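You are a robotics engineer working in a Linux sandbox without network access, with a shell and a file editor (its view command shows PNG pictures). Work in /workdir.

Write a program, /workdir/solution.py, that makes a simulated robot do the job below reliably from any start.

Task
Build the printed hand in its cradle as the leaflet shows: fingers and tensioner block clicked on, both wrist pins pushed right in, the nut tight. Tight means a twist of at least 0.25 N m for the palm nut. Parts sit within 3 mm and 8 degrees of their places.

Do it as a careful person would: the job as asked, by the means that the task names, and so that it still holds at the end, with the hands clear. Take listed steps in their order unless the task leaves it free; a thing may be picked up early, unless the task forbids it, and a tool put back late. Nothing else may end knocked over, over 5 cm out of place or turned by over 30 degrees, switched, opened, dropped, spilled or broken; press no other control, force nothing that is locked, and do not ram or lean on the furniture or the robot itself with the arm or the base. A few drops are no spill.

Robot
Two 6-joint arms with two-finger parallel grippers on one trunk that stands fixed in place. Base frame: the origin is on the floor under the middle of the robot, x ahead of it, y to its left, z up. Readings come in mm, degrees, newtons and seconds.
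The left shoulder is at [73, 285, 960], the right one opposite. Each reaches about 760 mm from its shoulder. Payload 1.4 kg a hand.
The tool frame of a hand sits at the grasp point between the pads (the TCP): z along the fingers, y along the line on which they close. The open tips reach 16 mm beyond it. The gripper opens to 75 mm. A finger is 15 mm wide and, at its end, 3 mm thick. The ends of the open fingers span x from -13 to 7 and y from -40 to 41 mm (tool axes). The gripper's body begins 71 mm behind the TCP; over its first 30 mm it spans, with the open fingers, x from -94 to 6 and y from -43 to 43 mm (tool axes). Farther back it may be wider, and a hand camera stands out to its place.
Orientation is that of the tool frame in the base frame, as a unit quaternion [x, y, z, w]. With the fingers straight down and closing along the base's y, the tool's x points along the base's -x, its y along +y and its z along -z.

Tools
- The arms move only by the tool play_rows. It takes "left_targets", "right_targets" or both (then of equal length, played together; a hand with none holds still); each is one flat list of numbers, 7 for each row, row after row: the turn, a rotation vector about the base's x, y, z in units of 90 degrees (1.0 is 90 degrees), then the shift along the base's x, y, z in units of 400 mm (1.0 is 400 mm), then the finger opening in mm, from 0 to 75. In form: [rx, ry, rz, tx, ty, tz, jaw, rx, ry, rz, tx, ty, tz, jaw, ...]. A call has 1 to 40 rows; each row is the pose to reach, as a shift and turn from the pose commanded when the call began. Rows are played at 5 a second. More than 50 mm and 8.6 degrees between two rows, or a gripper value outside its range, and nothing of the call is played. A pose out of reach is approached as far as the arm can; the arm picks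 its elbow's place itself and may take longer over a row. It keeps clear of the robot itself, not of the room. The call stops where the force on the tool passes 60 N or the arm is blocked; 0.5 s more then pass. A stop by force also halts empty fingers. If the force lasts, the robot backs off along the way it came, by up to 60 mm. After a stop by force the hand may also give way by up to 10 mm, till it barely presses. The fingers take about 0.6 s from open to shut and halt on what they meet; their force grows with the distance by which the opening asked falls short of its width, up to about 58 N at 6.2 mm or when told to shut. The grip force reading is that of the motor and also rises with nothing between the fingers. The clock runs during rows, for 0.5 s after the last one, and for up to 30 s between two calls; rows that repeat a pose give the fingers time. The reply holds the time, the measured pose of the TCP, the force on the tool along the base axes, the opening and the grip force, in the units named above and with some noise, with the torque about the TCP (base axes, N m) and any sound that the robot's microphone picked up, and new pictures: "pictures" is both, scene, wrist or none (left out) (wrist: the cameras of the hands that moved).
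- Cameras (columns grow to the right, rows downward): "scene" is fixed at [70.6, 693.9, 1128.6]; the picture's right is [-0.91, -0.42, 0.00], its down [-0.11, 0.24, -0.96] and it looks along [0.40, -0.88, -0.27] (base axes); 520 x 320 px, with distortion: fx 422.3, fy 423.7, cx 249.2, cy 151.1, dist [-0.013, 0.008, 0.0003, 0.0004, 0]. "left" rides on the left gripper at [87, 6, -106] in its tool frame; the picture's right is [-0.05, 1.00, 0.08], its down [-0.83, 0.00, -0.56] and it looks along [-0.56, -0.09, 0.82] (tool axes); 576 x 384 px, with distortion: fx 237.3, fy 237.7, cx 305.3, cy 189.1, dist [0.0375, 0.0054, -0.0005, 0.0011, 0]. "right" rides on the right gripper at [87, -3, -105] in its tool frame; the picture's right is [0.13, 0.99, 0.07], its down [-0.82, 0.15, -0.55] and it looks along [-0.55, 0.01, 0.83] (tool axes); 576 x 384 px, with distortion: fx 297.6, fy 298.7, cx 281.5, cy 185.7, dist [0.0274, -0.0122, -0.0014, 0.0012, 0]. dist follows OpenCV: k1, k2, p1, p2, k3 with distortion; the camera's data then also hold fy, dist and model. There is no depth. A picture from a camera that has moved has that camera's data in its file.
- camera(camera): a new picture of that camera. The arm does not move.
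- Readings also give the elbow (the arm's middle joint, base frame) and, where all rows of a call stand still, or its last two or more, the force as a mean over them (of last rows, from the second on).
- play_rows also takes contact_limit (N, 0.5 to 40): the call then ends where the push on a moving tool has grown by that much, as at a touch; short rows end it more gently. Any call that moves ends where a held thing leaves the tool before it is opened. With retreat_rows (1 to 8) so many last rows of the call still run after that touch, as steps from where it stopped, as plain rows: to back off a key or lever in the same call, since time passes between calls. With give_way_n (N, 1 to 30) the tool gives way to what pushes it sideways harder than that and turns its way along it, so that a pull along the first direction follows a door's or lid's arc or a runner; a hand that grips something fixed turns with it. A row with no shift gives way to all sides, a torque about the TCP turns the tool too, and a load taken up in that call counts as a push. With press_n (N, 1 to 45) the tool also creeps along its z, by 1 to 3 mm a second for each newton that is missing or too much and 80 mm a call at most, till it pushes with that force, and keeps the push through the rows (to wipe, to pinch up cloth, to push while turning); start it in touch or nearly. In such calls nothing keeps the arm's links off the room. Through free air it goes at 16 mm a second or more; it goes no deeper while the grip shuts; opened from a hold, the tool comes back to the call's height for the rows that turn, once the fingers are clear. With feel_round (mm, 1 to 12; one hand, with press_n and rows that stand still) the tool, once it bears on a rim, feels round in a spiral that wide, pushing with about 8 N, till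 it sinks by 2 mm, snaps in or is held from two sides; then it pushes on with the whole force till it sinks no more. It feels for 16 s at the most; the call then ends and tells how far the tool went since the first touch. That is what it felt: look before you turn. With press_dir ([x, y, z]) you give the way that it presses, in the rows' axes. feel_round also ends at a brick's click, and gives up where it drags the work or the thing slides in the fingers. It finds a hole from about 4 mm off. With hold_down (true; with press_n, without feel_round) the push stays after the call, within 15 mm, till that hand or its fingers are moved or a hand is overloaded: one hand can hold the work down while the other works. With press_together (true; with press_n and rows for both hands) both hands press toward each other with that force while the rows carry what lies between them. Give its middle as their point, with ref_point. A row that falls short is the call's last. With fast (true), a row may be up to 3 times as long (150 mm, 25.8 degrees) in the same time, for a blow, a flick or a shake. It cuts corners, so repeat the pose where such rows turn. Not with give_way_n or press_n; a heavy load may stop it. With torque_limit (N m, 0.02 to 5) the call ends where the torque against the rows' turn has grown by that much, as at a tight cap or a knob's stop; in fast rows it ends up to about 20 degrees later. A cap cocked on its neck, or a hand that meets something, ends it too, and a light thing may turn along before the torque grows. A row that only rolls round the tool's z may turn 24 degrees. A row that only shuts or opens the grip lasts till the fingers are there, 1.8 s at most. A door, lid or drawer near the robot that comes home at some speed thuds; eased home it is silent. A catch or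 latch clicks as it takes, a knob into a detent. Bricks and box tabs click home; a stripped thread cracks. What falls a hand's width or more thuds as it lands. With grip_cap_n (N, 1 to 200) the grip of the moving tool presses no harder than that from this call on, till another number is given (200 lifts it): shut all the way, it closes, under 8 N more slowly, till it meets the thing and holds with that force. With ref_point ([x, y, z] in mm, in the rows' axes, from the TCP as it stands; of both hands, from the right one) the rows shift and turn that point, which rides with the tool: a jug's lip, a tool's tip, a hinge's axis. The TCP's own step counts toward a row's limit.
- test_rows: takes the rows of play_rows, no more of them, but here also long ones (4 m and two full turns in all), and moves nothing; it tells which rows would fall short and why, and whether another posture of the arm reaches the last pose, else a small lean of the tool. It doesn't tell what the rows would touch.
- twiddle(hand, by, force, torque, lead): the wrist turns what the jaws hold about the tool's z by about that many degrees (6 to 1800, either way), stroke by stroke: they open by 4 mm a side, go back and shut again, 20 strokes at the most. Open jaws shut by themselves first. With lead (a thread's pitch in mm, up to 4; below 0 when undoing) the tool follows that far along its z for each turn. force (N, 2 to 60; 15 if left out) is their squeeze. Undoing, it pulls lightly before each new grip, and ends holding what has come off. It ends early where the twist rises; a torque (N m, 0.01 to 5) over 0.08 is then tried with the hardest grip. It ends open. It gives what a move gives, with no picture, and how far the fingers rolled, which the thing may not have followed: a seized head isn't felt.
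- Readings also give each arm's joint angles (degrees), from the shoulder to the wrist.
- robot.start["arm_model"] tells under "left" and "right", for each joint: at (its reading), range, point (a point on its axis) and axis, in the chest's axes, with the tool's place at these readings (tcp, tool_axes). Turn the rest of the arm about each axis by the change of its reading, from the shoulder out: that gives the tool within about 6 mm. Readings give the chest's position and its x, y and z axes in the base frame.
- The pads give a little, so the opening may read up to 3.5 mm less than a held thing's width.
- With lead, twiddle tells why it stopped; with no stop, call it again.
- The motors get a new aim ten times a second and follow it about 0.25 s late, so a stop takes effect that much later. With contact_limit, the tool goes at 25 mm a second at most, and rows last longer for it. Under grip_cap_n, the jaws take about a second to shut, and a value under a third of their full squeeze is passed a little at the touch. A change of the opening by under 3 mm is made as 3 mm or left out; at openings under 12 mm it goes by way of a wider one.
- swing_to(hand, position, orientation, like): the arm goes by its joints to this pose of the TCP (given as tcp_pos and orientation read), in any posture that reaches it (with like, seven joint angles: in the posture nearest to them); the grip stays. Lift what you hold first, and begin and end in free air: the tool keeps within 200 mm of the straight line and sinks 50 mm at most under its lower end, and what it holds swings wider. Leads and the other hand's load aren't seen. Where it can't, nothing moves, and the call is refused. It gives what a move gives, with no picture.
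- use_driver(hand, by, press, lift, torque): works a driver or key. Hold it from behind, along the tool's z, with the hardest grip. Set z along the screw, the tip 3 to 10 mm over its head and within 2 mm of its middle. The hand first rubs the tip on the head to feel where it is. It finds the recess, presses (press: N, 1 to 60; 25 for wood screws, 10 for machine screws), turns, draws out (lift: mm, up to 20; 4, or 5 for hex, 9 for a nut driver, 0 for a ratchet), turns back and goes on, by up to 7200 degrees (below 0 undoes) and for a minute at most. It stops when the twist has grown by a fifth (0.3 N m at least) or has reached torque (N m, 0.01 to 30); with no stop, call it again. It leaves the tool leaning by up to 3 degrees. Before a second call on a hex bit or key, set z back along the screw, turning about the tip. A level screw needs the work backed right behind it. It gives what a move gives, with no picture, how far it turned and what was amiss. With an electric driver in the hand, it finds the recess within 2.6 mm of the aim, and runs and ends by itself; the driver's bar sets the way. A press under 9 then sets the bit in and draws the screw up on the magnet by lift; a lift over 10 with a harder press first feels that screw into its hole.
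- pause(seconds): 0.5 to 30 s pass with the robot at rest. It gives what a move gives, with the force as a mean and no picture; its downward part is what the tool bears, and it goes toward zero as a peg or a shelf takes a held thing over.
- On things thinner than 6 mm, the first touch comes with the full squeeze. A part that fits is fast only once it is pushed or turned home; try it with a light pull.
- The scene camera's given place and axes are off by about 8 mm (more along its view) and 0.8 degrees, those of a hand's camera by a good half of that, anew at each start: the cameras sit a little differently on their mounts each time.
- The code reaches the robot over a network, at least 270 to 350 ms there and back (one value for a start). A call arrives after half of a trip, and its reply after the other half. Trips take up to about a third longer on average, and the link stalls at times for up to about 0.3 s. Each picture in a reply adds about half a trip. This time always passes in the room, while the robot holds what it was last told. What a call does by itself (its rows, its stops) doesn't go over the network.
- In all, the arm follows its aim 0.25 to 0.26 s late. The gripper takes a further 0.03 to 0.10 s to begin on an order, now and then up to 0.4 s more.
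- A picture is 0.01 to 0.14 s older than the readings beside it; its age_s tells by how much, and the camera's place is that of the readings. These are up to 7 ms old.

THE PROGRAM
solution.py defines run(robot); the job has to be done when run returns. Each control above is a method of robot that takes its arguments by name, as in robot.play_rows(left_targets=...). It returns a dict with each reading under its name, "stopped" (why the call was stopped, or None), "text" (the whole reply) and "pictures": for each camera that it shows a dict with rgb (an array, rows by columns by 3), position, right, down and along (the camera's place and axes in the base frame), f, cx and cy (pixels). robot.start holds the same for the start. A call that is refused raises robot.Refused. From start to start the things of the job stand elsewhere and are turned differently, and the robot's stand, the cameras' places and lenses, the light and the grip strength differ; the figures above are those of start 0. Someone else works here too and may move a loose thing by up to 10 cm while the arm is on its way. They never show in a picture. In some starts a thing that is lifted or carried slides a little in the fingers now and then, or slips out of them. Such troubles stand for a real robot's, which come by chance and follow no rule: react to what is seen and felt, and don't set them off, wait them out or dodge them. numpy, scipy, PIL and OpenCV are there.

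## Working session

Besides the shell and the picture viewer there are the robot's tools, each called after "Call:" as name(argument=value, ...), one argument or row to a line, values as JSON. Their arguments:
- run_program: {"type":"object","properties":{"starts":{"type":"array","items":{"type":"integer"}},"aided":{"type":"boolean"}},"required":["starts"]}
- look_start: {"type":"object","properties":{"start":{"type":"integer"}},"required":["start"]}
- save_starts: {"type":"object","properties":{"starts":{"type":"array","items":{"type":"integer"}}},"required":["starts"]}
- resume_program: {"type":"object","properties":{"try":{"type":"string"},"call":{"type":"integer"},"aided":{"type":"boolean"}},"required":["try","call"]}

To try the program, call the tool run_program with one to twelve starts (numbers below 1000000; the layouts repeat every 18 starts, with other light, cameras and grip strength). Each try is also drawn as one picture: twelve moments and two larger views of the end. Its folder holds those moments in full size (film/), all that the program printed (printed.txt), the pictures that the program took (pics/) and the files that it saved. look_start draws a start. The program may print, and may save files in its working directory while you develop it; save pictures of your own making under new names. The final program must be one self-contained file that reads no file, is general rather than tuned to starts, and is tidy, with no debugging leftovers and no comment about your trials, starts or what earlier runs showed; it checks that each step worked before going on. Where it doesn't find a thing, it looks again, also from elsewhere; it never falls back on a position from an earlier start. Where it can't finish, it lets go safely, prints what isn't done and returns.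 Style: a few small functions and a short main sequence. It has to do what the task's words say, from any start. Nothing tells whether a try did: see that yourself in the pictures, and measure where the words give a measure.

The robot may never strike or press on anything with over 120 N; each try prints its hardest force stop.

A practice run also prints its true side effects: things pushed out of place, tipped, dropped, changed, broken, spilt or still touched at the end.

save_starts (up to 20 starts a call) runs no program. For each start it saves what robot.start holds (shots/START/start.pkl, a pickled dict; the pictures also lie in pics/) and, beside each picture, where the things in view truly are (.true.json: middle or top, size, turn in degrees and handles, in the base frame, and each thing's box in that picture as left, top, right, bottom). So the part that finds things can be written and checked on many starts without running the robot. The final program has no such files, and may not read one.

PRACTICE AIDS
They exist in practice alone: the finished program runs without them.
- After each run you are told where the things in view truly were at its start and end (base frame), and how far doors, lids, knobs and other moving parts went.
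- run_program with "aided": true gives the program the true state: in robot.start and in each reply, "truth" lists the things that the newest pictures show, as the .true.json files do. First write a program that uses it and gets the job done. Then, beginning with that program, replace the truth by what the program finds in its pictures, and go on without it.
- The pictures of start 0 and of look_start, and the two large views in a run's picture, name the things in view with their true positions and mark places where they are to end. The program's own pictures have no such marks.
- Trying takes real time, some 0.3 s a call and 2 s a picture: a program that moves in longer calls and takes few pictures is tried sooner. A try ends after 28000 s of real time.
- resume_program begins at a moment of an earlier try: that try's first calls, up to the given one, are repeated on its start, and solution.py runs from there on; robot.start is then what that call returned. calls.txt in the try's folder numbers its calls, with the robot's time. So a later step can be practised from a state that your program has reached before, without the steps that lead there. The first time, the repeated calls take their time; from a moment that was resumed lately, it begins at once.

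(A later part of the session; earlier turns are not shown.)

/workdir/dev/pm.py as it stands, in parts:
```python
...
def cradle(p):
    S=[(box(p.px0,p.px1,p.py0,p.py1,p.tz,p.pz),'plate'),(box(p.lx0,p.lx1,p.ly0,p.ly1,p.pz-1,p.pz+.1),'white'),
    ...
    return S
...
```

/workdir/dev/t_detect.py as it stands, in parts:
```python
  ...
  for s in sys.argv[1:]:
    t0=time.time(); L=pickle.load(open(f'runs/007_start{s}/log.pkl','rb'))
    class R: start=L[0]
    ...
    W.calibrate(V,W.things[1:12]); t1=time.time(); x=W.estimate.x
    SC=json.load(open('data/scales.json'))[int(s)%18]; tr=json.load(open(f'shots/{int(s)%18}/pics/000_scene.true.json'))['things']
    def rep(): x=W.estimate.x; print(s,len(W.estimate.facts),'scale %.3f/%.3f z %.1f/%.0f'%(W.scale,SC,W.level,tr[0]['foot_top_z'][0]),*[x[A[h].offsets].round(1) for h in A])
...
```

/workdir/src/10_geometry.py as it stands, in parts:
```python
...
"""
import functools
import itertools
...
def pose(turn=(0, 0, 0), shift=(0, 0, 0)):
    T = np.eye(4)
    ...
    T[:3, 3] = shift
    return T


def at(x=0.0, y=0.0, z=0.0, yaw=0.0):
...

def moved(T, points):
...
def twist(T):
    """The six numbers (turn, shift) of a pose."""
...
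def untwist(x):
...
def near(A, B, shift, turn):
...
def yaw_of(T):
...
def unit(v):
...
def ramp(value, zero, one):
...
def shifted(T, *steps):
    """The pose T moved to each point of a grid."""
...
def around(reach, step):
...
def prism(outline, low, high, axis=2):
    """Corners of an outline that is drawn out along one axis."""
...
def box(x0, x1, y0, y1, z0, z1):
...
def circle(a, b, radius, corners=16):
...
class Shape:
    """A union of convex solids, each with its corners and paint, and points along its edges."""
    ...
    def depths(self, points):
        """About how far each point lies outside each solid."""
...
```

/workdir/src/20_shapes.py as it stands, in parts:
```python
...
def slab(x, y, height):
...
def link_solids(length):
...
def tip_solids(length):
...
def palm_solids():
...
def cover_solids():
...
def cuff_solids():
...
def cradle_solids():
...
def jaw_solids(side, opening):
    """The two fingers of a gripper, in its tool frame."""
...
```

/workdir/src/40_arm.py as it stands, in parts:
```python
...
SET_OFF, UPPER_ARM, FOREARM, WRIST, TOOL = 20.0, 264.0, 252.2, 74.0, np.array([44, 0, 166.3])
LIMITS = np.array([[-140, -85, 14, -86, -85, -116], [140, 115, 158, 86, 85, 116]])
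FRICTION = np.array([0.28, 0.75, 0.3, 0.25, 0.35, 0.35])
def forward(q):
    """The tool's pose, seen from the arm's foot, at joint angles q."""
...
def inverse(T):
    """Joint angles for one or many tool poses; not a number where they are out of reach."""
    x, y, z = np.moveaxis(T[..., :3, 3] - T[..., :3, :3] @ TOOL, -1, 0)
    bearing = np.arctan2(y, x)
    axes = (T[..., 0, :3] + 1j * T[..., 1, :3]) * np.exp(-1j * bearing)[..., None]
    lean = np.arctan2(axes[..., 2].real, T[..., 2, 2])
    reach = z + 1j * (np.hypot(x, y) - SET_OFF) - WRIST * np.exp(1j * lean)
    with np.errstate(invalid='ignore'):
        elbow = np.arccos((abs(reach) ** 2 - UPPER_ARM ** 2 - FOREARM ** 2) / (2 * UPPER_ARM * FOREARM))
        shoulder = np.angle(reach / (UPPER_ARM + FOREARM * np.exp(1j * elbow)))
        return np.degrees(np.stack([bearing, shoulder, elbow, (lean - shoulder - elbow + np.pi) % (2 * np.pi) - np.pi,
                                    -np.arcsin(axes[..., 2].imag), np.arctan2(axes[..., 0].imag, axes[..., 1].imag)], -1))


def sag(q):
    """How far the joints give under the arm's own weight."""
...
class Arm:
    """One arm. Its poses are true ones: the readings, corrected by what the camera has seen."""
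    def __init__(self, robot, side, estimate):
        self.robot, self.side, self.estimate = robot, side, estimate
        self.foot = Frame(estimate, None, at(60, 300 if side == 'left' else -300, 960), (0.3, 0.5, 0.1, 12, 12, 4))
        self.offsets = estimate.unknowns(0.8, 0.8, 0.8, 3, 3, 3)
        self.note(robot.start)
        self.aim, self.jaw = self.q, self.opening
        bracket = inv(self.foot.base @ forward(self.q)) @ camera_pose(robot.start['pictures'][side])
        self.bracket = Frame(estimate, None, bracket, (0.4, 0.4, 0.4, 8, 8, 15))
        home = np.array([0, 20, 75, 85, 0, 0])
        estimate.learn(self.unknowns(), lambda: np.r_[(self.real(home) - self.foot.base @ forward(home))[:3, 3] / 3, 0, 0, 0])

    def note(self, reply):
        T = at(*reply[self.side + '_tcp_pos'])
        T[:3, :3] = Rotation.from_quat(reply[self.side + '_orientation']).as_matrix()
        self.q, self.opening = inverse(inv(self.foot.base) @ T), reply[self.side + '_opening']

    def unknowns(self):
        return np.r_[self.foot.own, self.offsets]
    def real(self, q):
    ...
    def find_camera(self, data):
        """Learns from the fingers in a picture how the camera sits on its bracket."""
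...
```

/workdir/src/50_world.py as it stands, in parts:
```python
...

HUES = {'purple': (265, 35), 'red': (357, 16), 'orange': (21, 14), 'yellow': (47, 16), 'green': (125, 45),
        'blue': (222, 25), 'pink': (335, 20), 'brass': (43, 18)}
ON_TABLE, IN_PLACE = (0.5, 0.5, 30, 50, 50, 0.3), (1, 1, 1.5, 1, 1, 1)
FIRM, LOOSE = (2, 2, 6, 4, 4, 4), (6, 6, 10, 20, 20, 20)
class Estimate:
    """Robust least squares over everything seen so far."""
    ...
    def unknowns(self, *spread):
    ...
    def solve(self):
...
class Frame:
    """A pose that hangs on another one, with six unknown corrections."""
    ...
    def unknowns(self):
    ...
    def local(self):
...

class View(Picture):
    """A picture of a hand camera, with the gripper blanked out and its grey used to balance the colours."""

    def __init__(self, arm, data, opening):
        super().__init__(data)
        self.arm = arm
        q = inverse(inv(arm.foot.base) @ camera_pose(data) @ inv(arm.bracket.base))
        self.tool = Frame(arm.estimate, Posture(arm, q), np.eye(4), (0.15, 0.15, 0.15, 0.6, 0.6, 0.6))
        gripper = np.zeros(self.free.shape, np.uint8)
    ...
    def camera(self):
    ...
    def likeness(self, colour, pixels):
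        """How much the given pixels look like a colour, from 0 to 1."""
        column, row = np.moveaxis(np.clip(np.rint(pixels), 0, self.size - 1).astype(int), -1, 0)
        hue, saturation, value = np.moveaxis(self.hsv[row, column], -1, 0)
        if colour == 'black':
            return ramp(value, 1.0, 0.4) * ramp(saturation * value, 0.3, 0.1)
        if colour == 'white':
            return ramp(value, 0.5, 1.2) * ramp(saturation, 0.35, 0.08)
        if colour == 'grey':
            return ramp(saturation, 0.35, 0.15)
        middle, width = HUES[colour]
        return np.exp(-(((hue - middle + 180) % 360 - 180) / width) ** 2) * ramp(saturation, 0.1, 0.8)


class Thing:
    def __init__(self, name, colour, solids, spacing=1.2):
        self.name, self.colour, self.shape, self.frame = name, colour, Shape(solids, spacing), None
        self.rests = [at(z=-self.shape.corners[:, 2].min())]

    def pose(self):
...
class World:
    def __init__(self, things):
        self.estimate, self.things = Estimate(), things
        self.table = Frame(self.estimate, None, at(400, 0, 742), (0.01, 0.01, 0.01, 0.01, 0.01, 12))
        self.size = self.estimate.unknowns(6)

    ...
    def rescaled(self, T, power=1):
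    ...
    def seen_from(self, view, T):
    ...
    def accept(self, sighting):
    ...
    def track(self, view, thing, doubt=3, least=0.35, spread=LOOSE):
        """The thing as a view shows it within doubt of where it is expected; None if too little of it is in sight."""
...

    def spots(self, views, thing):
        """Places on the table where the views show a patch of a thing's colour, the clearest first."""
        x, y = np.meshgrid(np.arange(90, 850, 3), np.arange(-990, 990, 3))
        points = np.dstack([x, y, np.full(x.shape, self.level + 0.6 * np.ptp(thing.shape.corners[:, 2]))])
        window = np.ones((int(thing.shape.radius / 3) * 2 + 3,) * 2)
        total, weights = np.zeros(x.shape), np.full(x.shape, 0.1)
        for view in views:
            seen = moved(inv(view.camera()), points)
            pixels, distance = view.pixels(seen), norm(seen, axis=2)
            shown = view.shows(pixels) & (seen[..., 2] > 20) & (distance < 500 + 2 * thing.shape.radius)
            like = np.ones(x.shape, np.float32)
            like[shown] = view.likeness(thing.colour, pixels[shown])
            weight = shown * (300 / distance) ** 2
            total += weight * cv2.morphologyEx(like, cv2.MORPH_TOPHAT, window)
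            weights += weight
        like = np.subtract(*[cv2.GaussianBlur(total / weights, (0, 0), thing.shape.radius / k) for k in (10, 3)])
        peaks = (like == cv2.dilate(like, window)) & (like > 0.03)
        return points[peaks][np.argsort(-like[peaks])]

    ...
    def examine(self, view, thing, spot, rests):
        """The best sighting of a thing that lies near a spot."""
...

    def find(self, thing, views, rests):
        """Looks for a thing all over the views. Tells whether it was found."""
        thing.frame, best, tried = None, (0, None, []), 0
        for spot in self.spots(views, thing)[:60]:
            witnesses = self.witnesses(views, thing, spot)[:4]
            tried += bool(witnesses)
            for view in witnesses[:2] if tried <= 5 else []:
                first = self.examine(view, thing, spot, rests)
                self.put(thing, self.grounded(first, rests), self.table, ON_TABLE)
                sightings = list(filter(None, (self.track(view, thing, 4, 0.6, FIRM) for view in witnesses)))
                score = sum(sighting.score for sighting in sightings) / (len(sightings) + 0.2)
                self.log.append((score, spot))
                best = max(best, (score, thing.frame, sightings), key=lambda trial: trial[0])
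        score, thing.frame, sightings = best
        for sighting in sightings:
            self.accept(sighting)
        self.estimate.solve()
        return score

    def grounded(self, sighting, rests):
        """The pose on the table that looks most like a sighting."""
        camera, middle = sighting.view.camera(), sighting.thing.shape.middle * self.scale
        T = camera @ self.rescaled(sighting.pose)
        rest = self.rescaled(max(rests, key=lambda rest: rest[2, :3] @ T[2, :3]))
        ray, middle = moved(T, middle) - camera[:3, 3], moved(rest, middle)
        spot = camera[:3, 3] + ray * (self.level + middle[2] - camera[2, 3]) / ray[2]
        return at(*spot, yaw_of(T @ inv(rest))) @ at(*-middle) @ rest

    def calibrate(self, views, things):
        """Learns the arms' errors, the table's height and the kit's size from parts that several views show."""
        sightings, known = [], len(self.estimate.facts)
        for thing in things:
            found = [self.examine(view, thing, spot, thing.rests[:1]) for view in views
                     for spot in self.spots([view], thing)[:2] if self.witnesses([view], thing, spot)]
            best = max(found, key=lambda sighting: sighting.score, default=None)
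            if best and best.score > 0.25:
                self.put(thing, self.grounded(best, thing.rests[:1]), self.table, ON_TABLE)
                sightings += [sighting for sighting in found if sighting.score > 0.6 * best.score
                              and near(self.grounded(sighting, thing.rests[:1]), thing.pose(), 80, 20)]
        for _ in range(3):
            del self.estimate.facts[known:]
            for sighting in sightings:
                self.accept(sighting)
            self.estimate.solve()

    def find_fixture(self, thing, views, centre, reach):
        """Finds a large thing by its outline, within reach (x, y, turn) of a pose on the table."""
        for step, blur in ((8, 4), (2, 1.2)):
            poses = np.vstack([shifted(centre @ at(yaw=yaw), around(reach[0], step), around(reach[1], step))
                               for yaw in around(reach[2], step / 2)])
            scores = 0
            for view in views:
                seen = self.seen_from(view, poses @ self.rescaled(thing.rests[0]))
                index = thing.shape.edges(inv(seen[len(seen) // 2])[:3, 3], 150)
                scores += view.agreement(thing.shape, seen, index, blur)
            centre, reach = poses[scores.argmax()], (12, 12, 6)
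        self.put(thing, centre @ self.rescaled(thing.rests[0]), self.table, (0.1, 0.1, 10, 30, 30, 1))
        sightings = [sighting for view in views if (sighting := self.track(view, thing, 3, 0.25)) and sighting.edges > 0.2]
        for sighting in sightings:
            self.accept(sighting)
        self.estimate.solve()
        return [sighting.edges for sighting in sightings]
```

View /workdir/v/a.png

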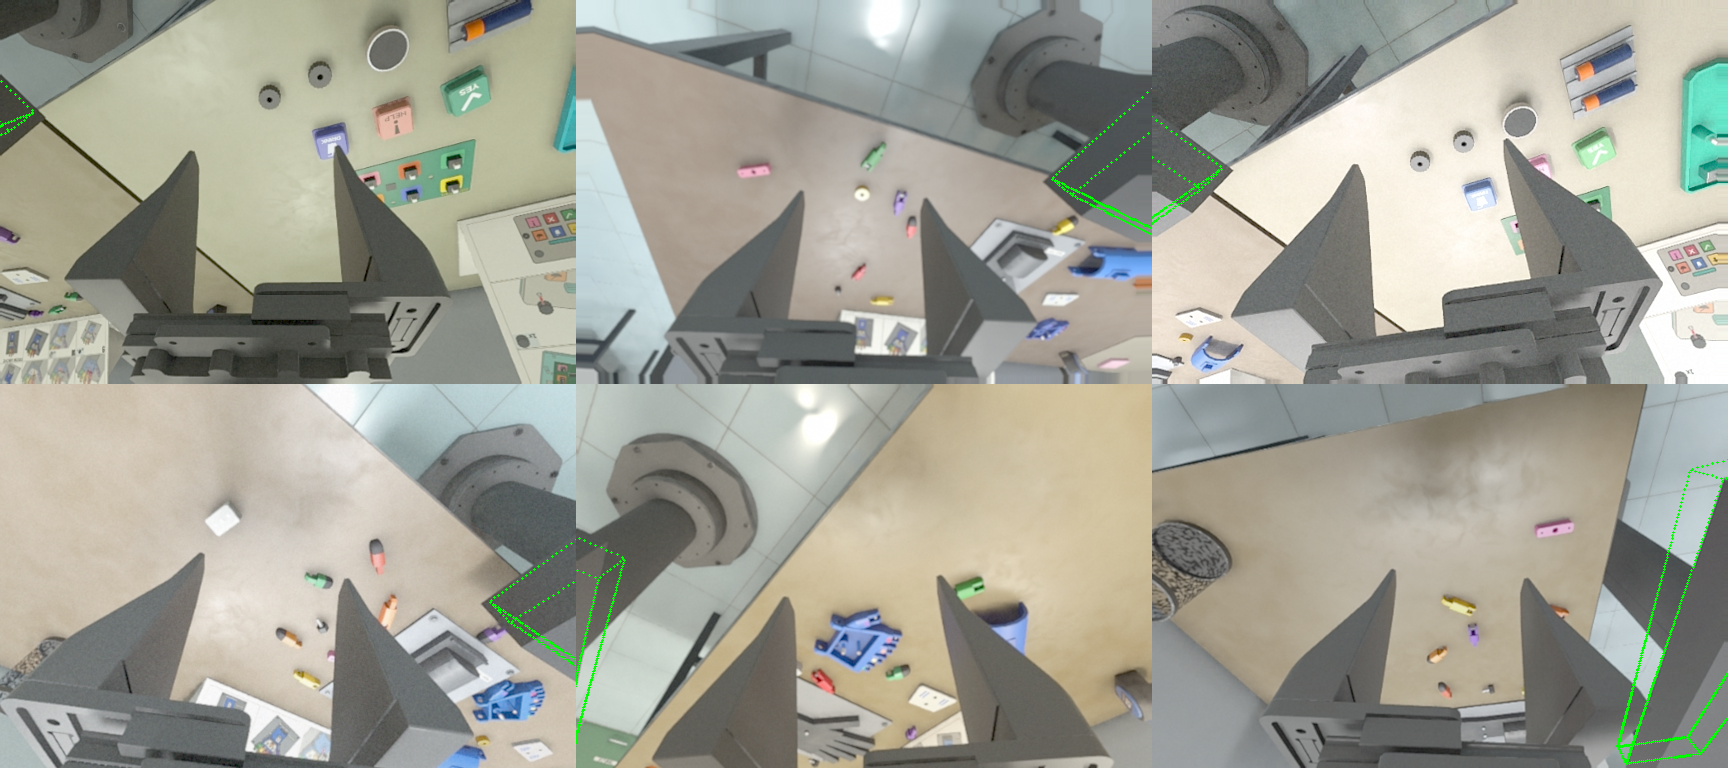

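```bash
cd /workdir
python3 - <<'E'
s=open('src/40_arm.py').read()
a=s.index("    with np.errstate"); b=s.index("def sag")
s=s[:a]+'''    elbow = np.arccos(np.clip((abs(reach) ** 2 - UPPER_ARM ** 2 - FOREARM ** 2) / (2 * UPPER_ARM * FOREARM), -1, 0.975))
    shoulder = np.angle(reach / (UPPER_ARM + FOREARM * np.exp(1j * elbow)))
    return np.degrees(np.stack([bearing, shoulder, elbow, (lean - shoulder - elbow + np.pi) % (2 * np.pi) - np.pi,
                                -np.arcsin(axes[..., 2].imag), np.arctan2(axes[..., 0].imag, axes[..., 1].imag)], -1))


'''+s[b:]
s=s.replace('tool poses; not a number where they are out of reach.','tool poses. Out of reach, the elbow is past its limit.')
s=s.replace("LIMITS = np.array([[-140, -85, 14, -86, -85, -116], [140, 115, 158, 86, 85, 116]])","LIMITS = np.array([[-140, -85, 13, -86.5, -85, -116], [140, 115, 158, 86.5, 85, 116]])")
s=s.replace("        self.aim, self.jaw = self.q, self.opening\n","        self.aim, self.jaw, self.view = self.q, 75, None\n")
s=s.replace('''        self.q, self.opening = inverse(inv(self.foot.base) @ T), reply[self.side + '_opening']
''','''        self.q, self.opening = inverse(inv(self.foot.base) @ T), reply[self.side + '_opening']
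        return reply
''')
s=s.rstrip()+'''

    def photograph(self):
        self.view = View(self, self.robot.camera(camera=self.side)['pictures'][self.side], self.opening)
        return self.view

    def correction(self):
        return self.view.tool.local() if self.view else np.eye(4)

    def tool(self):
        return self.real(self.q) @ self.correction()

    def joints(self, T):
        q = inverse(inv(self.foot.pose()) @ T @ inv(self.correction()))
        readings = q - sag(q) - self.estimate.x[self.offsets]
        readings[..., 2] = np.where(q[..., 2] < LIMITS[0, 2], q[..., 2], readings[..., 2])
        return readings

    def strain(self, T):
        """A cost that grows as the joints near their limits, and is endless beyond them."""
        q = self.joints(T)
        room = np.minimum(q - LIMITS[0], LIMITS[1] - q) / (1, 1, 2.5, 1, 1, 1)
        return np.where(room.min(-1) < 2, np.inf, 12 * (ramp(room, 14, 2) ** 2).sum(-1))

    def play(self, aims, **options):
        """Sends the arm through the given joint angles."""
        start = forward(self.aim)
        rows = [[*twist(T @ inv(start))[:3] / 90, *(T - start)[:3, 3] / 400, self.jaw] for T in map(forward, aims)]
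        reply = self.note(self.robot.play_rows(**{self.side + '_targets': np.ravel(rows).tolist()}, **options))
        cut_short = reply['stopped'] or any(key.startswith(self.side + ' hand') for key in reply)
        self.aim = self.q if cut_short else aims[-1]
        return reply

    def follow(self, waypoints, pace=32):
        """Moves through free air by way of the given joint angles."""
        aims = []
        for a, b in itertools.pairwise([self.aim, *np.clip(waypoints, *LIMITS)]):
            steps = [twist(inv(A) @ B) for A, B in itertools.pairwise(map(forward, np.linspace(a, b, 6)))]
            count = 5 * max(max(norm(step[:3]) / 7, norm(step[3:]) / pace) for step in steps)
            aims += list(np.linspace(a, b, int(count) + 2)[1:])
        for batch in np.array_split(aims, len(aims) // 24 + 1):
            if self.play(batch)['stopped']:
                break
        self.aim = self.q + np.clip(self.aim - self.q, -2 * FRICTION, 2 * FRICTION)

    def glide(self, T):
        """Moves straight to a pose, with each joint aimed ahead by what its friction holds back."""
        start, end = self.tool(), self.joints(T)
        step = twist(inv(start) @ T)
        way = np.clip((end - self.q) / 0.1, -1, 1)
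        lag = self.aim - self.q
        lead = way * np.maximum(FRICTION, lag * np.sign(way)) + (1 - abs(way)) * lag
        shares = np.linspace(0, 1, int(norm(step[3:]) / 15) + 2)[1:]
        self.follow([self.joints(start @ untwist(step * share)) + lead for share in shares])

    def settle(self, T, within=0.7):
        for _ in range(8):
            self.glide(T)
            if norm((self.tool() - T)[:3, 3] * (1, 1, 0.7)) < within and near(self.tool(), T, 5, 1):
                break
        return near(self.tool(), T, 4, 3)

    def aloft(self, T):
        """A pose over T from which the arm can swing round, clear of the table's things and of the trunk."""
        spot = (T - self.foot.base)[:2, 3]
        spot = self.foot.base[:2, 3] + unit(spot) * np.clip(norm(spot), 280, 430)
        return at(*spot - T[:2, 3], max(0, 900 - T[2, 3])) @ T

    def travel(self, T):
        start = self.tool()
        waypoints = [T] if near(start, T, 70, 25) else [self.aloft(start), self.aloft(T), T]
        self.follow(self.joints(np.array(waypoints)))

    def park(self):
        rest = self.real(np.array([70 if self.side == 'left' else -70, 16, 80, 82, 0, 0]))
        if not near(self.tool(), rest, 30, 10):
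            self.travel(rest)

    def grip(self, jaw):
        self.jaw = min(jaw, 75)
        return self.play([self.aim] * 3)


'''
open('src/40_arm.py','w').write(s)

s=open('src/50_world.py').read()
s=s.replace('''        x, y = np.meshgrid(np.arange(90, 850, 3), np.arange(-990, 990, 3))
        points = np.dstack([x, y, np.full(x.shape, self.level + 0.6 * np.ptp(thing.shape.corners[:, 2]))])
''','''        x, y = np.meshgrid(around(reach[0], 3), around(reach[1], 3))
        points = moved(centre, np.dstack([x, y, 0 * x]))
        points[..., 2] = self.level + 0.6 * np.ptp(thing.shape.corners[:, 2])
''').replace("def spots(self, views, thing):","def spots(self, views, thing, centre, reach):")
s=s.replace("self.spots([view], thing)[:2]","self.spots([view], thing, at(450, -100), (330, 800))[:2]")
a=s.index("    def find(self"); b=s.index("    def grounded(self")
s=s[:a]+'''    def find(self, thing, views, centre, reach, rests):
        """Looks for a thing within reach (x, y) of a pose on the table. Tells whether it was found."""
        best, tried = (thing.least_score, None, []), 0
        for spot in self.spots(views, thing, centre, reach)[:80]:
            witnesses = self.witnesses(views, thing, spot)[:4] if tried < 8 else []
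            tried += bool(witnesses)
            for view in witnesses[:2]:
                self.put(thing, self.grounded(self.examine(view, thing, spot, rests), rests), self.table, ON_TABLE)
                sightings = list(filter(None, (self.track(view, thing, 4, 0.6, FIRM) for view in witnesses)))
                score = sum(sighting.score for sighting in sightings) / (len(sightings) + 0.2)
                best = max(best, (score, thing.frame, sightings), key=lambda trial: trial[0])
        thing.score, thing.frame, sightings = best
        for sighting in sightings:
            self.accept(sighting)
        self.estimate.solve()
        return bool(sightings)

'''+s[b:]
s=s.replace("self.rests = [at(z=-self.shape.corners[:, 2].min())]","self.rests = [at(z=-self.shape.corners[:, 2].min())]\n        self.least_score = {'white': 0.38, 'black': 0.27, 'brass': 0.27}.get(colour, 0.19)")
s=s.replace("    def __init__(self, things):\n        self.estimate, self.things = Estimate(), things","    def __init__(self, things):\n        self.estimate, self.things = Estimate(), things")
s=s.replace("        return [sighting.edges for sighting in sightings]\n","        return len(sightings) > 1\n")
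s=s.replace('''class View(Picture):''','''class Hand:
    """An arm's tool as it stood for its latest picture: what a held thing hangs on."""

    def __init__(self, arm):
        self.unknowns, self.pose = lambda: arm.view.tool.unknowns(), lambda: arm.view.tool.pose()


class View(Picture):''')
s=s.replace("'green': (125, 45)","'green': (125, 55)").replace("ramp(saturation, 0.1, 0.8)","ramp(saturation, 0.1, 0.8 if 0 < middle < 60 else 0.6)")
open('src/50_world.py','w').write(s)
E
cat > src/60_plan.py <<'E'
# ---------------------------------------------------------------- the parts, in the leaflet's order

X, Y, Z = np.eye(3)
PAD = np.array([-2, 0, 8])


class Part(Thing):
    """A loose part. It goes to its place in the hand's frame from an offset, the entry.

    Each grip is a point, a closing direction and a width; the first one serves to mount the part.
    """

    def __init__(self, name, colour, solids, place, entry, grips, falls=(), turns=(0,), lean=12, clicks=False):
        super().__init__(name, colour, solids)
        self.places, self.entry = [place @ at(yaw=turn) for turn in turns], entry
        self.grips, self.lean, self.clicks, self.mounted = grips, lean, clicks, False
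        for fall in map(pose, falls):
            self.rests.append(at(z=-moved(fall, self.shape.corners)[:, 2].min()) @ fall)


def finger_part(name, colour, solids, place, middle, end):
    grips = [((middle, 0, 9.5), Y, 16.4), ((middle, 0, 9), Z, 18), ((end / 2 - 3.6, 0, 9), X, end + 7.3)]
    return Part(f'{colour} {name}', colour, solids, place, 20 * Z, grips, (90 * X, -90 * X, 180 * X), clicks=True)


def wrist_pin(name, side):
    solids = [(prism(circle(0, 0, 9.6, 6), -10.7, 0, 0), 'own'), (prism(circle(0, 0, 3.1), 0, 16, 0), 'steel')]
    return Part(name, 'black', solids, at(-20.9, 39.9 * side, 14.3, -90 * side), 21 * side * Y,
                [((-8, 0, 0), Y, 19.2), ((3, 0, 0), X, 27.5)], [-90 * Y], lean=-24, clicks=True)


def kit():
    return [
        Part('palm', 'blue', palm_solids(), at(), 13 * Z, [((3.5, 0, 14), Y, 14.8), ((-22, 0, 12), Y, 64.6)]),
        *[finger_part('link', colour, link_solids(length), knuckle, length / 2 - 2, length + 7.3)
          for colour, (knuckle, length, _, _) in FINGERS.items()],
        *[finger_part('tip', colour, tip_solids(length), knuckle @ at(link), 17, length)
          for colour, (knuckle, link, length, _) in FINGERS.items()],
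        Part('tendon bar', 'pink', [slab(6.9, 24.4, 14.2), dot(0, 0, 3.6, 14.2)], at(27.7, 0, 4.1), 27 * Z,
             [((0, 0, 10), Y, 48.8), ((0, 0, 8), X, 13.8), ((0, 0, 7), Z, 14.6)], (90 * Y, -90 * Y), (0, 180)),
        Part('cover', 'white', cover_solids(), at(0, 0, 20.7), 21 * Z, [((14.9, 0, 7.5), X, 53)]),
        Part('nut', 'brass', [(prism(circle(0, 0, 12.4, 24), 0, 11.4), 'own'), dot(0, 0, 3.2, 11.4)], at(2.2, 0, 36), 6 * Z,
             [((0, 0, 8.5), Y, 24.8)], turns=range(0, 360, 20), lean=0),
        Part('cuff', 'blue', cuff_solids(), at(-75.4), 28 * Z,
             [((0, 0, 51), Y, 14.6), ((0, 0, 51), X, 25.4), ((54, 37, 15), Y, 6), ((54, -37, 15), Y, 6)]),
        wrist_pin('first wrist pin', -1),
        wrist_pin('second wrist pin', 1),
        Part('tensioner block', 'white', [slab(20.2, 13.9, 15)], at(-75.4, 0, 43.1), 14 * Z,
             [((0, 0, 9.5), Y, 27.8), ((0, 0, 9), X, 40.4), ((0, 0, 7.5), Z, 15)], (90 * X, -90 * X), (0, 180), clicks=True)]


# ---------------------------------------------------------------- planning

TRUNK = Shape([(box(-100, 172, -410, 410, 785, 900), 'own')]
              + [(prism(circle(60, y, 75), 900, 1040), 'own') for y in (300, -300)], 100)
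Grasp = collections.namedtuple('Grasp', 'cost arm hold width slack mounts')


@functools.cache
def gripper_points(side, opening):
    bulk = [box(-94, 6, -45, 45, -101, -69), prism(circle(-44, 0, 36, 8), -200, -101), box(0, 100, -18, 18, -122, -92)]
    shape = Shape(jaw_solids(side, opening) + [(corners, 'bulk') for corners in bulk], 4)
    return np.vstack([shape.points, shape.corners])


def clearance(world, arm, T, opening, part, part_pose):
    """The room that the open gripper has at pose T, with the part lying at part_pose."""
    points = gripper_points(arm.side, round(min(opening, 75)))
    allowance, points = 0.05 * norm(points - PAD, axis=1), moved(T, points)
    room = np.minimum(TRUNK.depths(points).min(1), points[:, 2] - world.level + 6 - allowance)
    for thing in world.things:
        if thing.frame:
            inside = moved(inv(part_pose if thing is part else thing.pose()), points) / world.scale
            close = norm(inside - thing.shape.middle, axis=1) < thing.shape.radius + 15
            if close.any():
                room[close] = np.minimum(room[close], thing.shape.depths(inside[close]).min(1))
    return (room - allowance).min()


def grasps(world, arms, part, T, slacks=((0, 0, 0),)):
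    """All ways to hold a part that lies at pose T. With slack, the closing jaws turn the part into line."""
    down = -T[2, :3]
    for (number, (point, axis, width)), sign in itertools.product(enumerate(part.grips), (1, -1)):
        if abs(axis @ down) > 0.5:
            continue
        square = at(*np.multiply(point, world.scale))
        square[:3, 0], square[:3, 1] = unit(np.cross(sign * axis, down)), sign * axis
        square[:3, 2] = np.cross(square[:3, 0], square[:3, 1])
        for lean in range(-54, 61, 6):
            hold = square @ pose((0, -lean, 0)) @ at(*-PAD * (part.lean != 0, 1, 1))
            deepest = ((moved(hold, [(5.7, 0, 14.2), (-6.4, 0, 14.2)]) - square[:3, 3]) @ down).max()
            hold = at(*(6 * world.scale - deepest) * down) @ hold
            mounts = number == 0 and down[2] < -0.9 and abs(lean - part.lean) <= (18 if part.lean else 0)
            for arm, slack, place in itertools.product(arms, slacks, part.places[:len(part.places) // 2 or 1]):
                cost = 4 * (number > 0) + ((lean - part.lean) / 10) ** 2 + norm(slack)
                yield Grasp(cost, arm, inv(part.places[0]) @ place @ hold, width * world.scale, slack, mounts and not any(slack))


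def tool_pose(grasp, T):
    rise = np.sin(np.radians(abs(grasp.slack[0]))) * (grasp.width / 2 + 6)
    return at(z=rise) @ T @ grasp.hold @ pose(grasp.slack, PAD) @ at(*-PAD)


def feasible(world, part, T, options, gap, most=10):
    """The cheapest grasps that reach the part at pose T and leave the gripper room."""
    rated = [grasp._replace(cost=grasp.cost + grasp.arm.strain(tool_pose(grasp, T))) for grasp in options]
    chosen = []
    for grasp in sorted(rated, key=cost_of):
        if grasp.cost < np.inf and sum(other.arm is grasp.arm for other in chosen) < most:
            room = clearance(world, grasp.arm, tool_pose(grasp, T), grasp.width + gap, part, T)
            if room > 0:
                chosen.append(grasp._replace(cost=grasp.cost + 8 * ramp(room, 3, 0)))
    return sorted(chosen, key=cost_of)


def cost_of(option):
    return option[0]


def mountings(world, arms, part, cradle):
    """The grasps with which a part can be put in its place."""
    found = []
    for place in part.places[:2]:
        T = cradle.pose() @ world.rescaled(place)
        found += feasible(world, part, T, [grasp for grasp in grasps(world, arms, part, T) if grasp.mounts], 4, 5)
    return sorted(found, key=cost_of)


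def pickups(world, arms, part, most=10):
    slacks = [(0, 0, 0)] + [(roll, 0, yaw) for roll in (-24, -12, 0, 12, 24) for yaw in (-20, 0, 20) if roll or yaw]
    for allowed, gap in ((slacks[:1], 12), (slacks, 8)):
        found = feasible(world, part, part.pose(), grasps(world, arms, part, part.pose(), allowed), gap, most)
        if found:
            break
    return found


def free_spots(world, part, cradle):
    """Places on the table with room for a part, and that room."""
    spots = shifted(cradle.pose(), around(300, 20), around(700, 20))[:, :3, 3]
    spots[:, 2] = world.level + 3
    x, y, _ = moved(inv(cradle.pose()), spots).T
    room = np.minimum.reduce([x + 160 - 0.12 * abs(y), 220 - x, 520 - abs(y), spots[:, 0] - 190])
    for thing in world.things:
        if thing.frame and thing is not part:
            outline = cv2.convexHull(np.float32(moved(thing.pose(), thing.shape.corners * world.scale)[:, :2]))
            room = np.minimum(room, [-cv2.pointPolygonTest(outline, tuple(spot[:2]), True) for spot in spots])
    room -= part.shape.radius * world.scale
    return spots[room > 4], room[room > 4]


def plan_relay(world, arms, part, cradle, onward):
    """A grasp and a pose on the table that bring a part to where one of the onward grasps can take it."""
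    upright = part.pose()[2, 2] > 0.9
    first, (spots, room) = pickups(world, arms, part, 10 if upright else 40), free_spots(world, part, cradle)
    for rest in part.rests if first and len(spots) else []:
        lying = world.rescaled(at(*-moved(rest, part.shape.middle)[:2]) @ rest)
        poses = np.array([at(x, y, world.level, yaw) for x, y, _ in spots for yaw in range(0, 360, 15)]) @ lying
        usable = [grasp for grasp in first if (lying @ grasp.hold)[2, 2] < -0.45 and abs((lying @ grasp.hold)[2, 1]) < 0.3]
        if not usable:
            continue
        leaving = np.array([grasp.cost + 10 * (1 + (lying @ grasp.hold)[2, 2]) + grasp.arm.strain(poses @ grasp.hold)
                            for grasp in usable])
        taking = np.array([grasp.cost + grasp.arm.strain(poses @ inv(rest) @ part.rests[0] @ grasp.hold) for grasp in onward])
        costs = (leaving.min(0) + taking.min(0) + np.repeat(10 * ramp(room, 35, 4), 24)
                 + norm(poses[:, :2, 3] - part.pose()[:2, 3], axis=1) / 200 + 4 * ramp(poses[:, 0, 3], 340, 240))
        for i in np.argsort(costs)[:min(300, np.isfinite(costs).sum())]:
            pair = usable[leaving[:, i].argmin()], onward[taking[:, i].argmin()]
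            if all(clearance(world, grasp.arm, poses[i] @ grasp.hold, grasp.width + 12, part, poses[i]) > 1
                   for grasp in pair[:1 + (rest is part.rests[0])]):
                return pair[0], poses[i]
    return None, None


def plan(world, arms, part, cradle):
    """How to take a part next: a grasp, and where to set it down first if it can't go straight to its place."""
    onward = mountings(world, arms, part, cradle)
    onward = [grasp for grasp in onward if grasp.cost < onward[0].cost + 8]
    alike = [grasp._replace(hold=inv(place) @ part.places[0] @ grasp.hold) for grasp in onward for place in part.places]
    direct = feasible(world, part, part.pose(), alike, 12) if part.pose()[2, 2] > 0.9 else []
    if direct:
        return direct[0], None
    return plan_relay(world, arms, part, cradle, onward) if onward else (None, None)


E
cat > src/70_task.py <<'E'
# ---------------------------------------------------------------- the job

SURVEY = [(bearing, 390, 935, -90, 0) for bearing in (70, 45, 20, -5, -30)] + [
    (-45, 360, 960, 0, 15), (-20, 280, 960, 0, 0), (10, 380, 960, 0, 20), (60, 300, 960, 0, 2)]


class Trouble(Exception):
    """A step did not work."""


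class Builder:
    def __init__(self, robot):
        self.robot, self.parts = robot, kit()
        self.cradle = Thing('cradle', 'grey', cradle_solids(), 2.5)
        self.world = World([self.cradle, *self.parts])
        self.arms = [Arm(robot, side, self.world.estimate) for side in ('left', 'right')]
        for arm in self.arms:
            arm.find_camera(robot.start['pictures'][arm.side])

    def make_way(self, arm):
        self.arms[arm is self.arms[0]].park()

    def survey(self, arm):
        """Pictures of an arm's side of the table."""
        self.make_way(arm)
        views, sign = [], np.sign(arm.foot.base[1, 3])
        for bearing, distance, height, roll, lean in SURVEY:
            T = at(yaw=sign * bearing) @ pose((0, 180 - lean, 0), (distance, 0, height - 960)) @ at(yaw=-sign * roll)
            arm.travel(arm.real(inverse(T)))
            views.append(arm.photograph())
        return views

    def take_stock(self):
        world = self.world
        views = [view for arm in self.arms for view in self.survey(arm)]
        world.calibrate(views, [part for part in self.parts if part.colour in FINGERS or part.name == 'cuff'])
        if not world.find_fixture(self.cradle, views, at(440, -50, world.level), (150, 450, 36)):
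            raise Trouble('the cradle was not found')
        leaflet = Thing('leaflet', 'white', [(prism([(0, 0), (155, 277), (155, 0)], -218, 218, 1) / world.scale, 'own')], 6)
        world.find_fixture(leaflet, views, at(z=world.level - self.cradle.pose()[2, 3]) @ self.cradle.pose() @ at(230),
                           (64, 120, 12), False)
        world.things.append(leaflet)
        for part in self.parts:
            part.frame = None
        for part in sorted(self.parts, key=lambda part: (part.least_score, 'orange' in part.name, 'tip' not in part.name)):
            world.find(part, views, self.cradle.pose() @ at(85), (315, 660), part.rests[:1])

    def look(self, arm, skip=None):
        """Takes a picture and learns from the things in it that lie where they were."""
        world, view = self.world, arm.photograph()
        for thing in [self.cradle, *self.parts]:
            sighting = thing.frame and thing is not skip and world.track(view, thing, 3, 0.1 if thing is self.cradle else 0.4, FIRM)
            if sighting and sighting.edges > 0.3:
                world.accept(sighting)
        world.estimate.solve()
        return view

    def locate(self, part, spot):
        """Looks for a part: first from over the spot where it was, then all over the table."""
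        world = self.world
        arms = sorted(self.arms, key=lambda arm: norm(arm.foot.base[:3, 3] - spot))
        for arm in arms:
            if world.find(part, self.survey(arm), self.cradle.pose() @ at(85), (315, 660), part.rests):
                return
        raise Trouble('it was not found')

    def confirm(self, arm, part):
        """Looks at a part from nearby. Tells whether it lies as was thought."""
        before, middle = part.pose(), self.world.middle(part)
        view = self.look(arm, part)
        if not self.world.find(part, [view], at(*middle), (130 + part.shape.radius,) * 2, part.rests):
            self.locate(part, middle)
            return False
        twins = [part.pose() @ inv(place) @ part.places[0] for place in part.places]
        twin = min(twins, key=lambda T: norm(T - before))
        self.world.put(part, twin, self.world.table, ON_TABLE)
        return near(twin, before, 8, 12)

    def inspect_hold(self, arm, part):
        """Sees how the part sits in the fingers."""
        world, hold = self.world, part.frame.local()
        view = self.look(arm, part)
        sighting = world.track(view, part, 6, 0.15)
        if arm.opening < 2 or not sighting or sighting.edges < 0.25:
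            raise Trouble('it is not in the hand')
        steady = near(sighting.pose, world.seen_from(view, part.pose()), 3, 4)
        part.frame = Frame(world.estimate, Hand(arm), hold, (1, 2, 1.5, 2, 0.7, 1.5) if steady else (3, 15, 5, 8, 1, 8))
        world.accept(sighting)
        world.estimate.solve()

    def pick(self, part, grasp):
        """Tells whether the part was still there to be taken."""
        arm = grasp.arm
        self.make_way(arm)
        arm.jaw = 75
        arm.travel(at(z=75) @ tool_pose(grasp, part.pose()))
        if not self.confirm(arm, part):
            return False
        arm.jaw = min(grasp.width + 12, 75)
        arm.glide(at(z=22) @ tool_pose(grasp, part.pose()))
        sighting = self.world.track(self.look(arm, part), part, 4, 0.2, FIRM)
        if not sighting or sighting.edges < 0.3:
            arm.glide(at(z=50) @ arm.tool())
            return False
        self.world.accept(sighting)
        self.world.estimate.solve()
        arm.settle(at(z=14) @ tool_pose(grasp, part.pose()), 1.5)
        arm.settle(tool_pose(grasp, part.pose()), 1)
        hold = grasp.hold if any(grasp.slack) else inv(part.pose()) @ arm.tool()
        arm.grip(0)
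        part.frame = Frame(self.world.estimate, Hand(arm), inv(hold), FIRM)
        arm.glide(at(z=50) @ arm.tool())
        self.inspect_hold(arm, part)
        return True

    def set_down(self, part, grasp, T):
        arm = grasp.arm
        arm.travel(at(z=50) @ T @ inv(part.frame.local()))
        self.inspect_hold(arm, part)
        arm.settle(at(z=0.5) @ T @ inv(part.frame.local()), 1.5)
        self.let_go(arm, grasp.width + 12)
        self.world.put(part, T, self.world.table, ON_TABLE)

    def let_go(self, arm, opening):
        arm.grip(opening)
        arm.glide(at(z=50) @ arm.tool())

    def mount(self, part, grasp):
        arm, world = grasp.arm, self.world

        def target(share, place):
            return self.cradle.pose() @ world.rescaled(at(*share * part.entry) @ place) @ inv(part.frame.local())

        place = min(part.places, key=lambda place: arm.strain(target(0, place)) + abs(arm.joints(target(0, place))[5]) / 100)
        arm.travel(at(z=50) @ target(1, place))
        self.inspect_hold(arm, part)
        arm.settle(target(1.1, place), 1.5)
        self.inspect_hold(arm, part)
        arm.settle(target(1, place))
        self.inspect_hold(arm, part)
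        way = -self.cradle.pose()[:3, :3] @ unit(part.entry)
        for share in np.linspace(1, 0, int(norm(part.entry) / 3.5) + 1):
            arm.glide(target(share, place))
            print('   descend %.2f' % share, (arm.tool() - target(share, place))[:3, 3] @ self.cradle.pose()[:3, :3])
            if not near(arm.tool(), target(share, place), 5, 5):
                break
        for force in (8, 20, 35) if part.clicks else (8,):
            arm.play([arm.aim] * 10, press_n=force, press_dir=way.tolist())
            print('   press', force, (arm.tool() - target(0, place))[:3, 3] @ self.cradle.pose()[:3, :3])
        if part.name == 'nut':
            arm.note(self.robot.twiddle(hand=arm.side, by=1800, force=20, torque=0.35, lead=2))
        else:
            arm.play([arm.aim] * 10, press_n=1, press_dir=way.tolist())
        arm.aim = arm.q
        print('   eased', (arm.tool() - target(0, place))[:3, 3] @ self.cradle.pose()[:3, :3])
        self.let_go(arm, grasp.width + 5)
        world.put(part, self.cradle.pose() @ world.rescaled(place), self.cradle.frame, IN_PLACE)
        arm.grip(75)
        view = self.look(arm, part)
        sighting = world.track(view, part, 6, 0.15)
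        if sighting:
            print('   RESULT %.2f' % sighting.edges, twist(inv(part.pose()) @ view.camera() @ world.rescaled(sighting.pose)))
        part.mounted = True

    def add(self, part):
        for _ in range(6):
            if not part.frame:
                self.locate(part, self.cradle.pose()[:3, 3])
            grasp, relay = plan(self.world, self.arms, part, self.cradle)
            if not grasp:
                raise Trouble('it cannot be reached')
            if self.pick(part, grasp):
                if relay is None:
                    return self.mount(part, grasp)
                self.set_down(part, grasp, relay)
        raise Trouble('it could not be taken')


def run(robot):
    builder = Builder(robot)
    builder.take_stock()
    for part in builder.parts:
        builder.add(part)
E
sed -i 's/^import functools/import collections\nimport functools/' src/10_geometry.py
python3 - <<'E'
s=open('/workdir/src/50_world.py').read()
s=s.replace("def find_fixture(self, thing, views, centre, reach):","def find_fixture(self, thing, views, centre, reach, exact=True):").replace('''and sighting.edges > 0.2]
        for sighting in sightings:''','''and sighting.edges > 0.2]
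        for sighting in sightings if exact else []:''')
open('/workdir/src/50_world.py','w').write(s)
E
cat > dev/harness.py <<'E'


# ================= development harness
import pickle, sys, time, traceback, zlib
np.set_printoptions(suppress=True, precision=1, linewidth=200)
_run = run
class Logged:
    def __init__(s, robot):
        s.r, s.start, s.Refused, s.n, s.truth = robot, robot.start, robot.Refused, 0, None
        s.f = None if getattr(robot, 'replay', 0) == 1 else open('log.pkl', 'wb'); s.put('start', {}, robot.start)
    def put(s, name, kw, r):
        if s.f: pickle.dump(zlib.compress(pickle.dumps((name, kw, r)), 1), s.f); s.f.flush()
    def __getattr__(s, name):
        def call(**kw):
            r = getattr(s.r, name)(**kw); s.n += 1; s.put(name, kw, r); s.last = r
            if r.get('truth') and r.get('pictures'): s.truth = r['truth']
            extra = [l for l in r['text'].split('\n') if not l.startswith(('t:', 'left_', 'right_', 'chest', 'left joints', 'right joints', 'picture', 'truth'))] if name != 'camera' else []
            o = {k: v for k, v in kw.items() if 'targets' not in k and k != 'press_dir'}
            if extra or (o and name != 'camera'):
                h = kw.get('hand') or ('left' if 'left_targets' in kw else 'right')
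                print(f'    #{s.n} {name} {o} F={r.get(h + "_ft_force")} w={r.get(h + "_opening")}', ' | '.join(extra)[:400])
            return r
        return call
def _wrap(owner, name, after):
    f = getattr(owner, name) if owner else globals()[name]
    def g(*a, **k):
        out = f(*a, **k); after(out, *a); return out
    setattr(owner, name, g) if owner else globals().__setitem__(name, g)
def _truth(w, p):
    if not LOG.truth or not p.frame: return ''
    m = w.middle(p); t = min(LOG.truth, key=lambda t: norm(np.array(t['centre']) - m) + 30 * (p.name.split()[-1] not in t['name']))
    return f"| true {t['name'][-5:]} d={np.array(t['centre']) - m} yaw {t['yaw']} tilt {t.get('tilt')}"
def _pose(T): return np.r_[T[:3, 3], yaw_of(T), np.degrees(np.arccos(min(1, T[2, 2])))].round()
def _plan(out, w, arms, p, c):
    g, relay = out
    print(f'#{LOG.n} t={time.process_time():.0f} PLAN {p.name} at', _pose(p.pose()), *([g.arm.side, 'cost %.0f w %.0f' % (g.cost, g.width), 'lean %.0f' % np.degrees(np.arcsin(-(p.pose() @ g.hold)[2, 0])), g.slack if any(g.slack) else ''] if g else ['NONE']), '' if relay is None else f'relay {_pose(relay)}')
_wrap(None, 'plan', _plan)
_wrap(World, 'find', lambda out, w, t, views, *a: len(views) < 18 and print(f'  #{LOG.n} find {t.name} {len(views)}v {t.score:.2f}', _pose(t.pose()) if out else 'NOT FOUND', _truth(w, t)))
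_wrap(World, 'track', lambda out, w, v, t, *a: setattr(t, 'seen', out))
_wrap(Builder, 'inspect_hold', lambda out, b, arm, p, *a: print(f'  #{LOG.n} hold w={arm.opening} e={p.seen.edges if p.seen else 0:.2f}', twist(p.frame.local() @ b.dbg.hold), _truth(b.world, p)))
_wrap(Builder, 'take_stock', lambda out, b: print('STOCK scale %.3f level %.1f' % (b.world.scale, b.world.level), _pose(b.cradle.pose()), _pose(b.world.things[-1].pose()), ' '.join('%.2f' % p.score if p.frame else 'NO:' + p.name for p in b.parts)))
_pick = Builder.pick
def _pick2(b, p, g): b.dbg = g; globals()['B'] = b; return _pick(b, p, g)
Builder.pick = _pick2
def run(robot):
    global LOG
    LOG = Logged(robot); out = sys.stdout
    if LOG.f: sys.stdout = open('log.txt', 'w', buffering=1)
    try: _run(LOG)
    except Exception: traceback.print_exc(file=sys.stdout)
    finally: sys.stdout = out
E
cat > dev/build.sh <<'E'
#!/bin/bash
cd /workdir; cat src/[0-9]*.py > solution.py
for f in "$@"; do if [ $f = dev ]; then cat dev/harness.py >> solution.py; else cat $f >> solution.py; fi; done
python3 -m py_compile solution.py
E
chmod +x dev/build.sh; dev/build.sh dev
cat > dev/t_plan.py <<'E'
# offline: survey data -> take_stock -> plan every part
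import sys,pickle,json
exec(compile(open('solution.py').read(),'solution.py','exec'))
for s in sys.argv[1:]:
    L=pickle.load(open(f'runs/007_start{s}/log.pkl','rb'))
    class LOG: start=L[0]; n=0; truth=None
    b=Builder(LOG); b.survey=lambda arm:[View(arm,r['pictures'][arm.side],75) for r in L[1:] if arm.side in r['pictures']]
    b.take_stock(); w=b.world
    tr=json.load(open(f'shots/{int(s)%18}/pics/000_scene.true.json'))['things']
    print(s,'off truth:',[(p.name,round(d)) for p in b.parts if p.frame and p.name not in('nut','tensioner block') and (d:=min(norm(w.middle(p)[:2]-np.array(u['centre'][:2])) for u in tr))>8])
    pickle.dump(dict(x=w.estimate.x,poses=[t.pose() if t.frame else None for t in w.things]),open(f'data/stock{s}.p','wb'))
    for p in b.parts:
        for k in range(3):
            if not p.frame: break
            g,relay=plan(w,b.arms,p,b.cradle)
            if relay is None: break
            w.put(p,relay,w.table,ON_TABLE)
        w.put(p,b.cradle.pose()@w.rescaled(p.places[0]),b.cradle.frame,IN_PLACE)
E
export OMP_NUM_THREADS=1 OPENBLAS_NUM_THREADS=1; (python3 dev/t_plan.py 21 > /tmp/1.txt 2>&1 & python3 dev/t_plan.py 32 >/tmp/2.txt 2>&1; wait); cat /tmp/1.txt /tmp/2.txt | tr -s ' '
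```

```text
STOCK scale 0.876 level 733.1 [ 344. -353. 750. -4. 0.] [ 557. -382. 733. -2. 0.] 0.47 0.29 0.35 0.32 0.24 0.32 0.27 0.32 0.41 0.31 0.27 0.43 0.73 0.41 0.59 0.43 0.36 NO:tensioner block
21 off truth: []
#0 t=54 PLAN palm at [ 215. -127. 733. 17. 0.] left cost 13 w 13 lean 42 relay [ 339. -113. 733. 105. 0.]
#0 t=54 PLAN palm at [ 339. -113. 733. 105. 0.] right cost 7 w 13 lean 0 
#0 t=54 PLAN green link at [274. 129. 733. 1. 0.] right cost 13 w 14 lean 0 
#0 t=54 PLAN yellow link at [405. 32. 733. 52. 0.] right cost 4 w 14 lean 12 
#0 t=54 PLAN orange link at [ 424. -105. 733. -34. 0.] right cost 4 w 14 lean 12 
#0 t=54 PLAN red link at [ 469. -602. 733. -64. 0.] right cost 5 w 14 lean 18 
#0 t=54 PLAN purple link at [ 295. -192. 733. -23. 0.] right cost 4 w 14 lean 12 
#0 t=54 PLAN green tip at [ 537. -275. 733. 99. 0.] right cost 4 w 14 lean 12 
#0 t=54 PLAN yellow tip at [ 160. -760. 733. 8. 0.] right cost 4 w 14 lean 12 
#0 t=54 PLAN orange tip at [ 133. -648. 733. 71. 0.] right cost 0 w 14 lean 12 relay [ 349. -661. 733. 30. 0.]
#0 t=54 PLAN orange tip at [ 349. -661. 733. 30. 0.] right cost 4 w 14 lean 12 
#0 t=54 PLAN red tip at [ 393. -568. 733. -59. 0.] right cost 4 w 14 lean 12 
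#0 t=55 PLAN purple tip at [ 271. -854. 733. 6. 0.] right cost 10 w 36 lean 30 relay [ 356. -681. 733. 45. 0.]
#0 t=55 PLAN purple tip at [ 356. -681. 733. 45. 0.] right cost 4 w 14 lean 12 
#0 t=56 PLAN tendon bar at [ 182. -350. 733. -85. 0.] NONE 
#0 t=56 PLAN cover at [486. -84. 733. 90. 0.] right cost 8 w 46 lean 12 
#0 t=56 PLAN nut at [ 282. -488. 733. -106. 0.] right cost 3 w 22 lean 0 
#0 t=56 PLAN cuff at [627. 12. 733. -30. 1.] left cost 15 w 13 lean 36 relay [462. -26. 733. -75. 0.]
#0 t=56 PLAN cuff at [462. -26. 733. -75. 0.] right cost 13 w 13 lean -6 
#0 t=56 PLAN first wrist pin at [228. 5. 740. 140. 0.] NONE 
#0 t=57 PLAN second wrist pin at [ 254. -570. 740. -106. 0.] NONE 
STOCK scale 0.898 level 741.9 [457. 211. 759. -2. 0.] [659. 200. 742. -8. 0.] NO:palm 0.37 0.43 0.45 0.46 0.37 0.35 0.33 0.39 0.35 0.31 NO:tendon bar 0.75 0.69 0.54 0.47 0.40 0.46
32 off truth: []
#0 t=51 PLAN green link at [282. -27. 742. 134. 0.] right cost 0 w 15 lean 12 relay [363. 22. 742. 30. 0.]
#0 t=51 PLAN green link at [363. 22. 742. 30. 0.] left cost 3 w 15 lean 12 
#0 t=51 PLAN yellow link at [ 295. -193. 742. -20. 0.] right cost 0 w 15 lean 12 relay [367. 33. 742. 60. 0.]
#0 t=51 PLAN yellow link at [367. 33. 742. 60. 0.] left cost 3 w 15 lean 12 
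#0 t=51 PLAN orange link at [ 469. -76. 742. -129. 0.] right cost 0 w 15 lean 12 relay [397. -47. 742. -90. 0.]
#0 t=51 PLAN orange link at [397. -47. 742. -90. 0.] left cost 3 w 15 lean 12 
#0 t=52 PLAN red link at [620. -83. 742. 120. 0.] right cost 8 w 53 lean 30 relay [ 391. 45. 742. -135. 0.]
#0 t=52 PLAN red link at [ 391. 45. 742. -135. 0.] left cost 3 w 15 lean 12 
#0 t=52 PLAN purple link at [482. 371. 742. 15. 0.] left cost 3 w 15 lean 12 
#0 t=52 PLAN green tip at [ 588. -206. 742. 20. 0.] right cost 2 w 15 lean 18 relay [405. -69. 742. 0. 0.]
#0 t=52 PLAN green tip at [405. -69. 742. 0. 0.] left cost 4 w 15 lean 18 
#0 t=52 PLAN yellow tip at [404. 577. 742. -9. 0.] left cost 4 w 15 lean 18 
#0 t=52 PLAN orange tip at [ 315. 333. 742. -151. 0.] left cost 0 w 15 lean 6 relay [426. 556. 742. 120. 0.]
#0 t=52 PLAN orange tip at [426. 556. 742. 120. 0.] left cost 4 w 15 lean 18 
#0 t=52 PLAN red tip at [ 297. -72. 742. -115. 0.] left cost 4 w 15 lean 18 
#0 t=53 PLAN purple tip at [617. 321. 742. -89. 0.] left cost 5 w 37 lean 24 relay [486. 528. 742. 15. 0.]
#0 t=53 PLAN purple tip at [486. 528. 742. 15. 0.] left cost 3 w 15 lean 12 
#0 t=53 PLAN cover at [546. 434. 742. 115. 0.] left cost 0 w 48 lean 12 relay [551. 431. 742. 180. 0.]
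#0 t=53 PLAN cover at [551. 431. 742. 180. 0.] left cost 11 w 48 lean -6 
#0 t=53 PLAN nut at [290. 89. 742. -93. 0.] left cost 4 w 22 lean -0 
#0 t=53 PLAN cuff at [388. 454. 742. 71. 1.] left cost 10 w 13 lean 12 
#0 t=53 PLAN first wrist pin at [442. -2. 749. 61. 0.] NONE 
#0 t=53 PLAN second wrist pin at [433. 119. 749. 95. 0.] NONE 
#0 t=53 PLAN tensioner block at [ 563. 96. 742. -133. 0.] left cost 12 w 25 lean 24 
```

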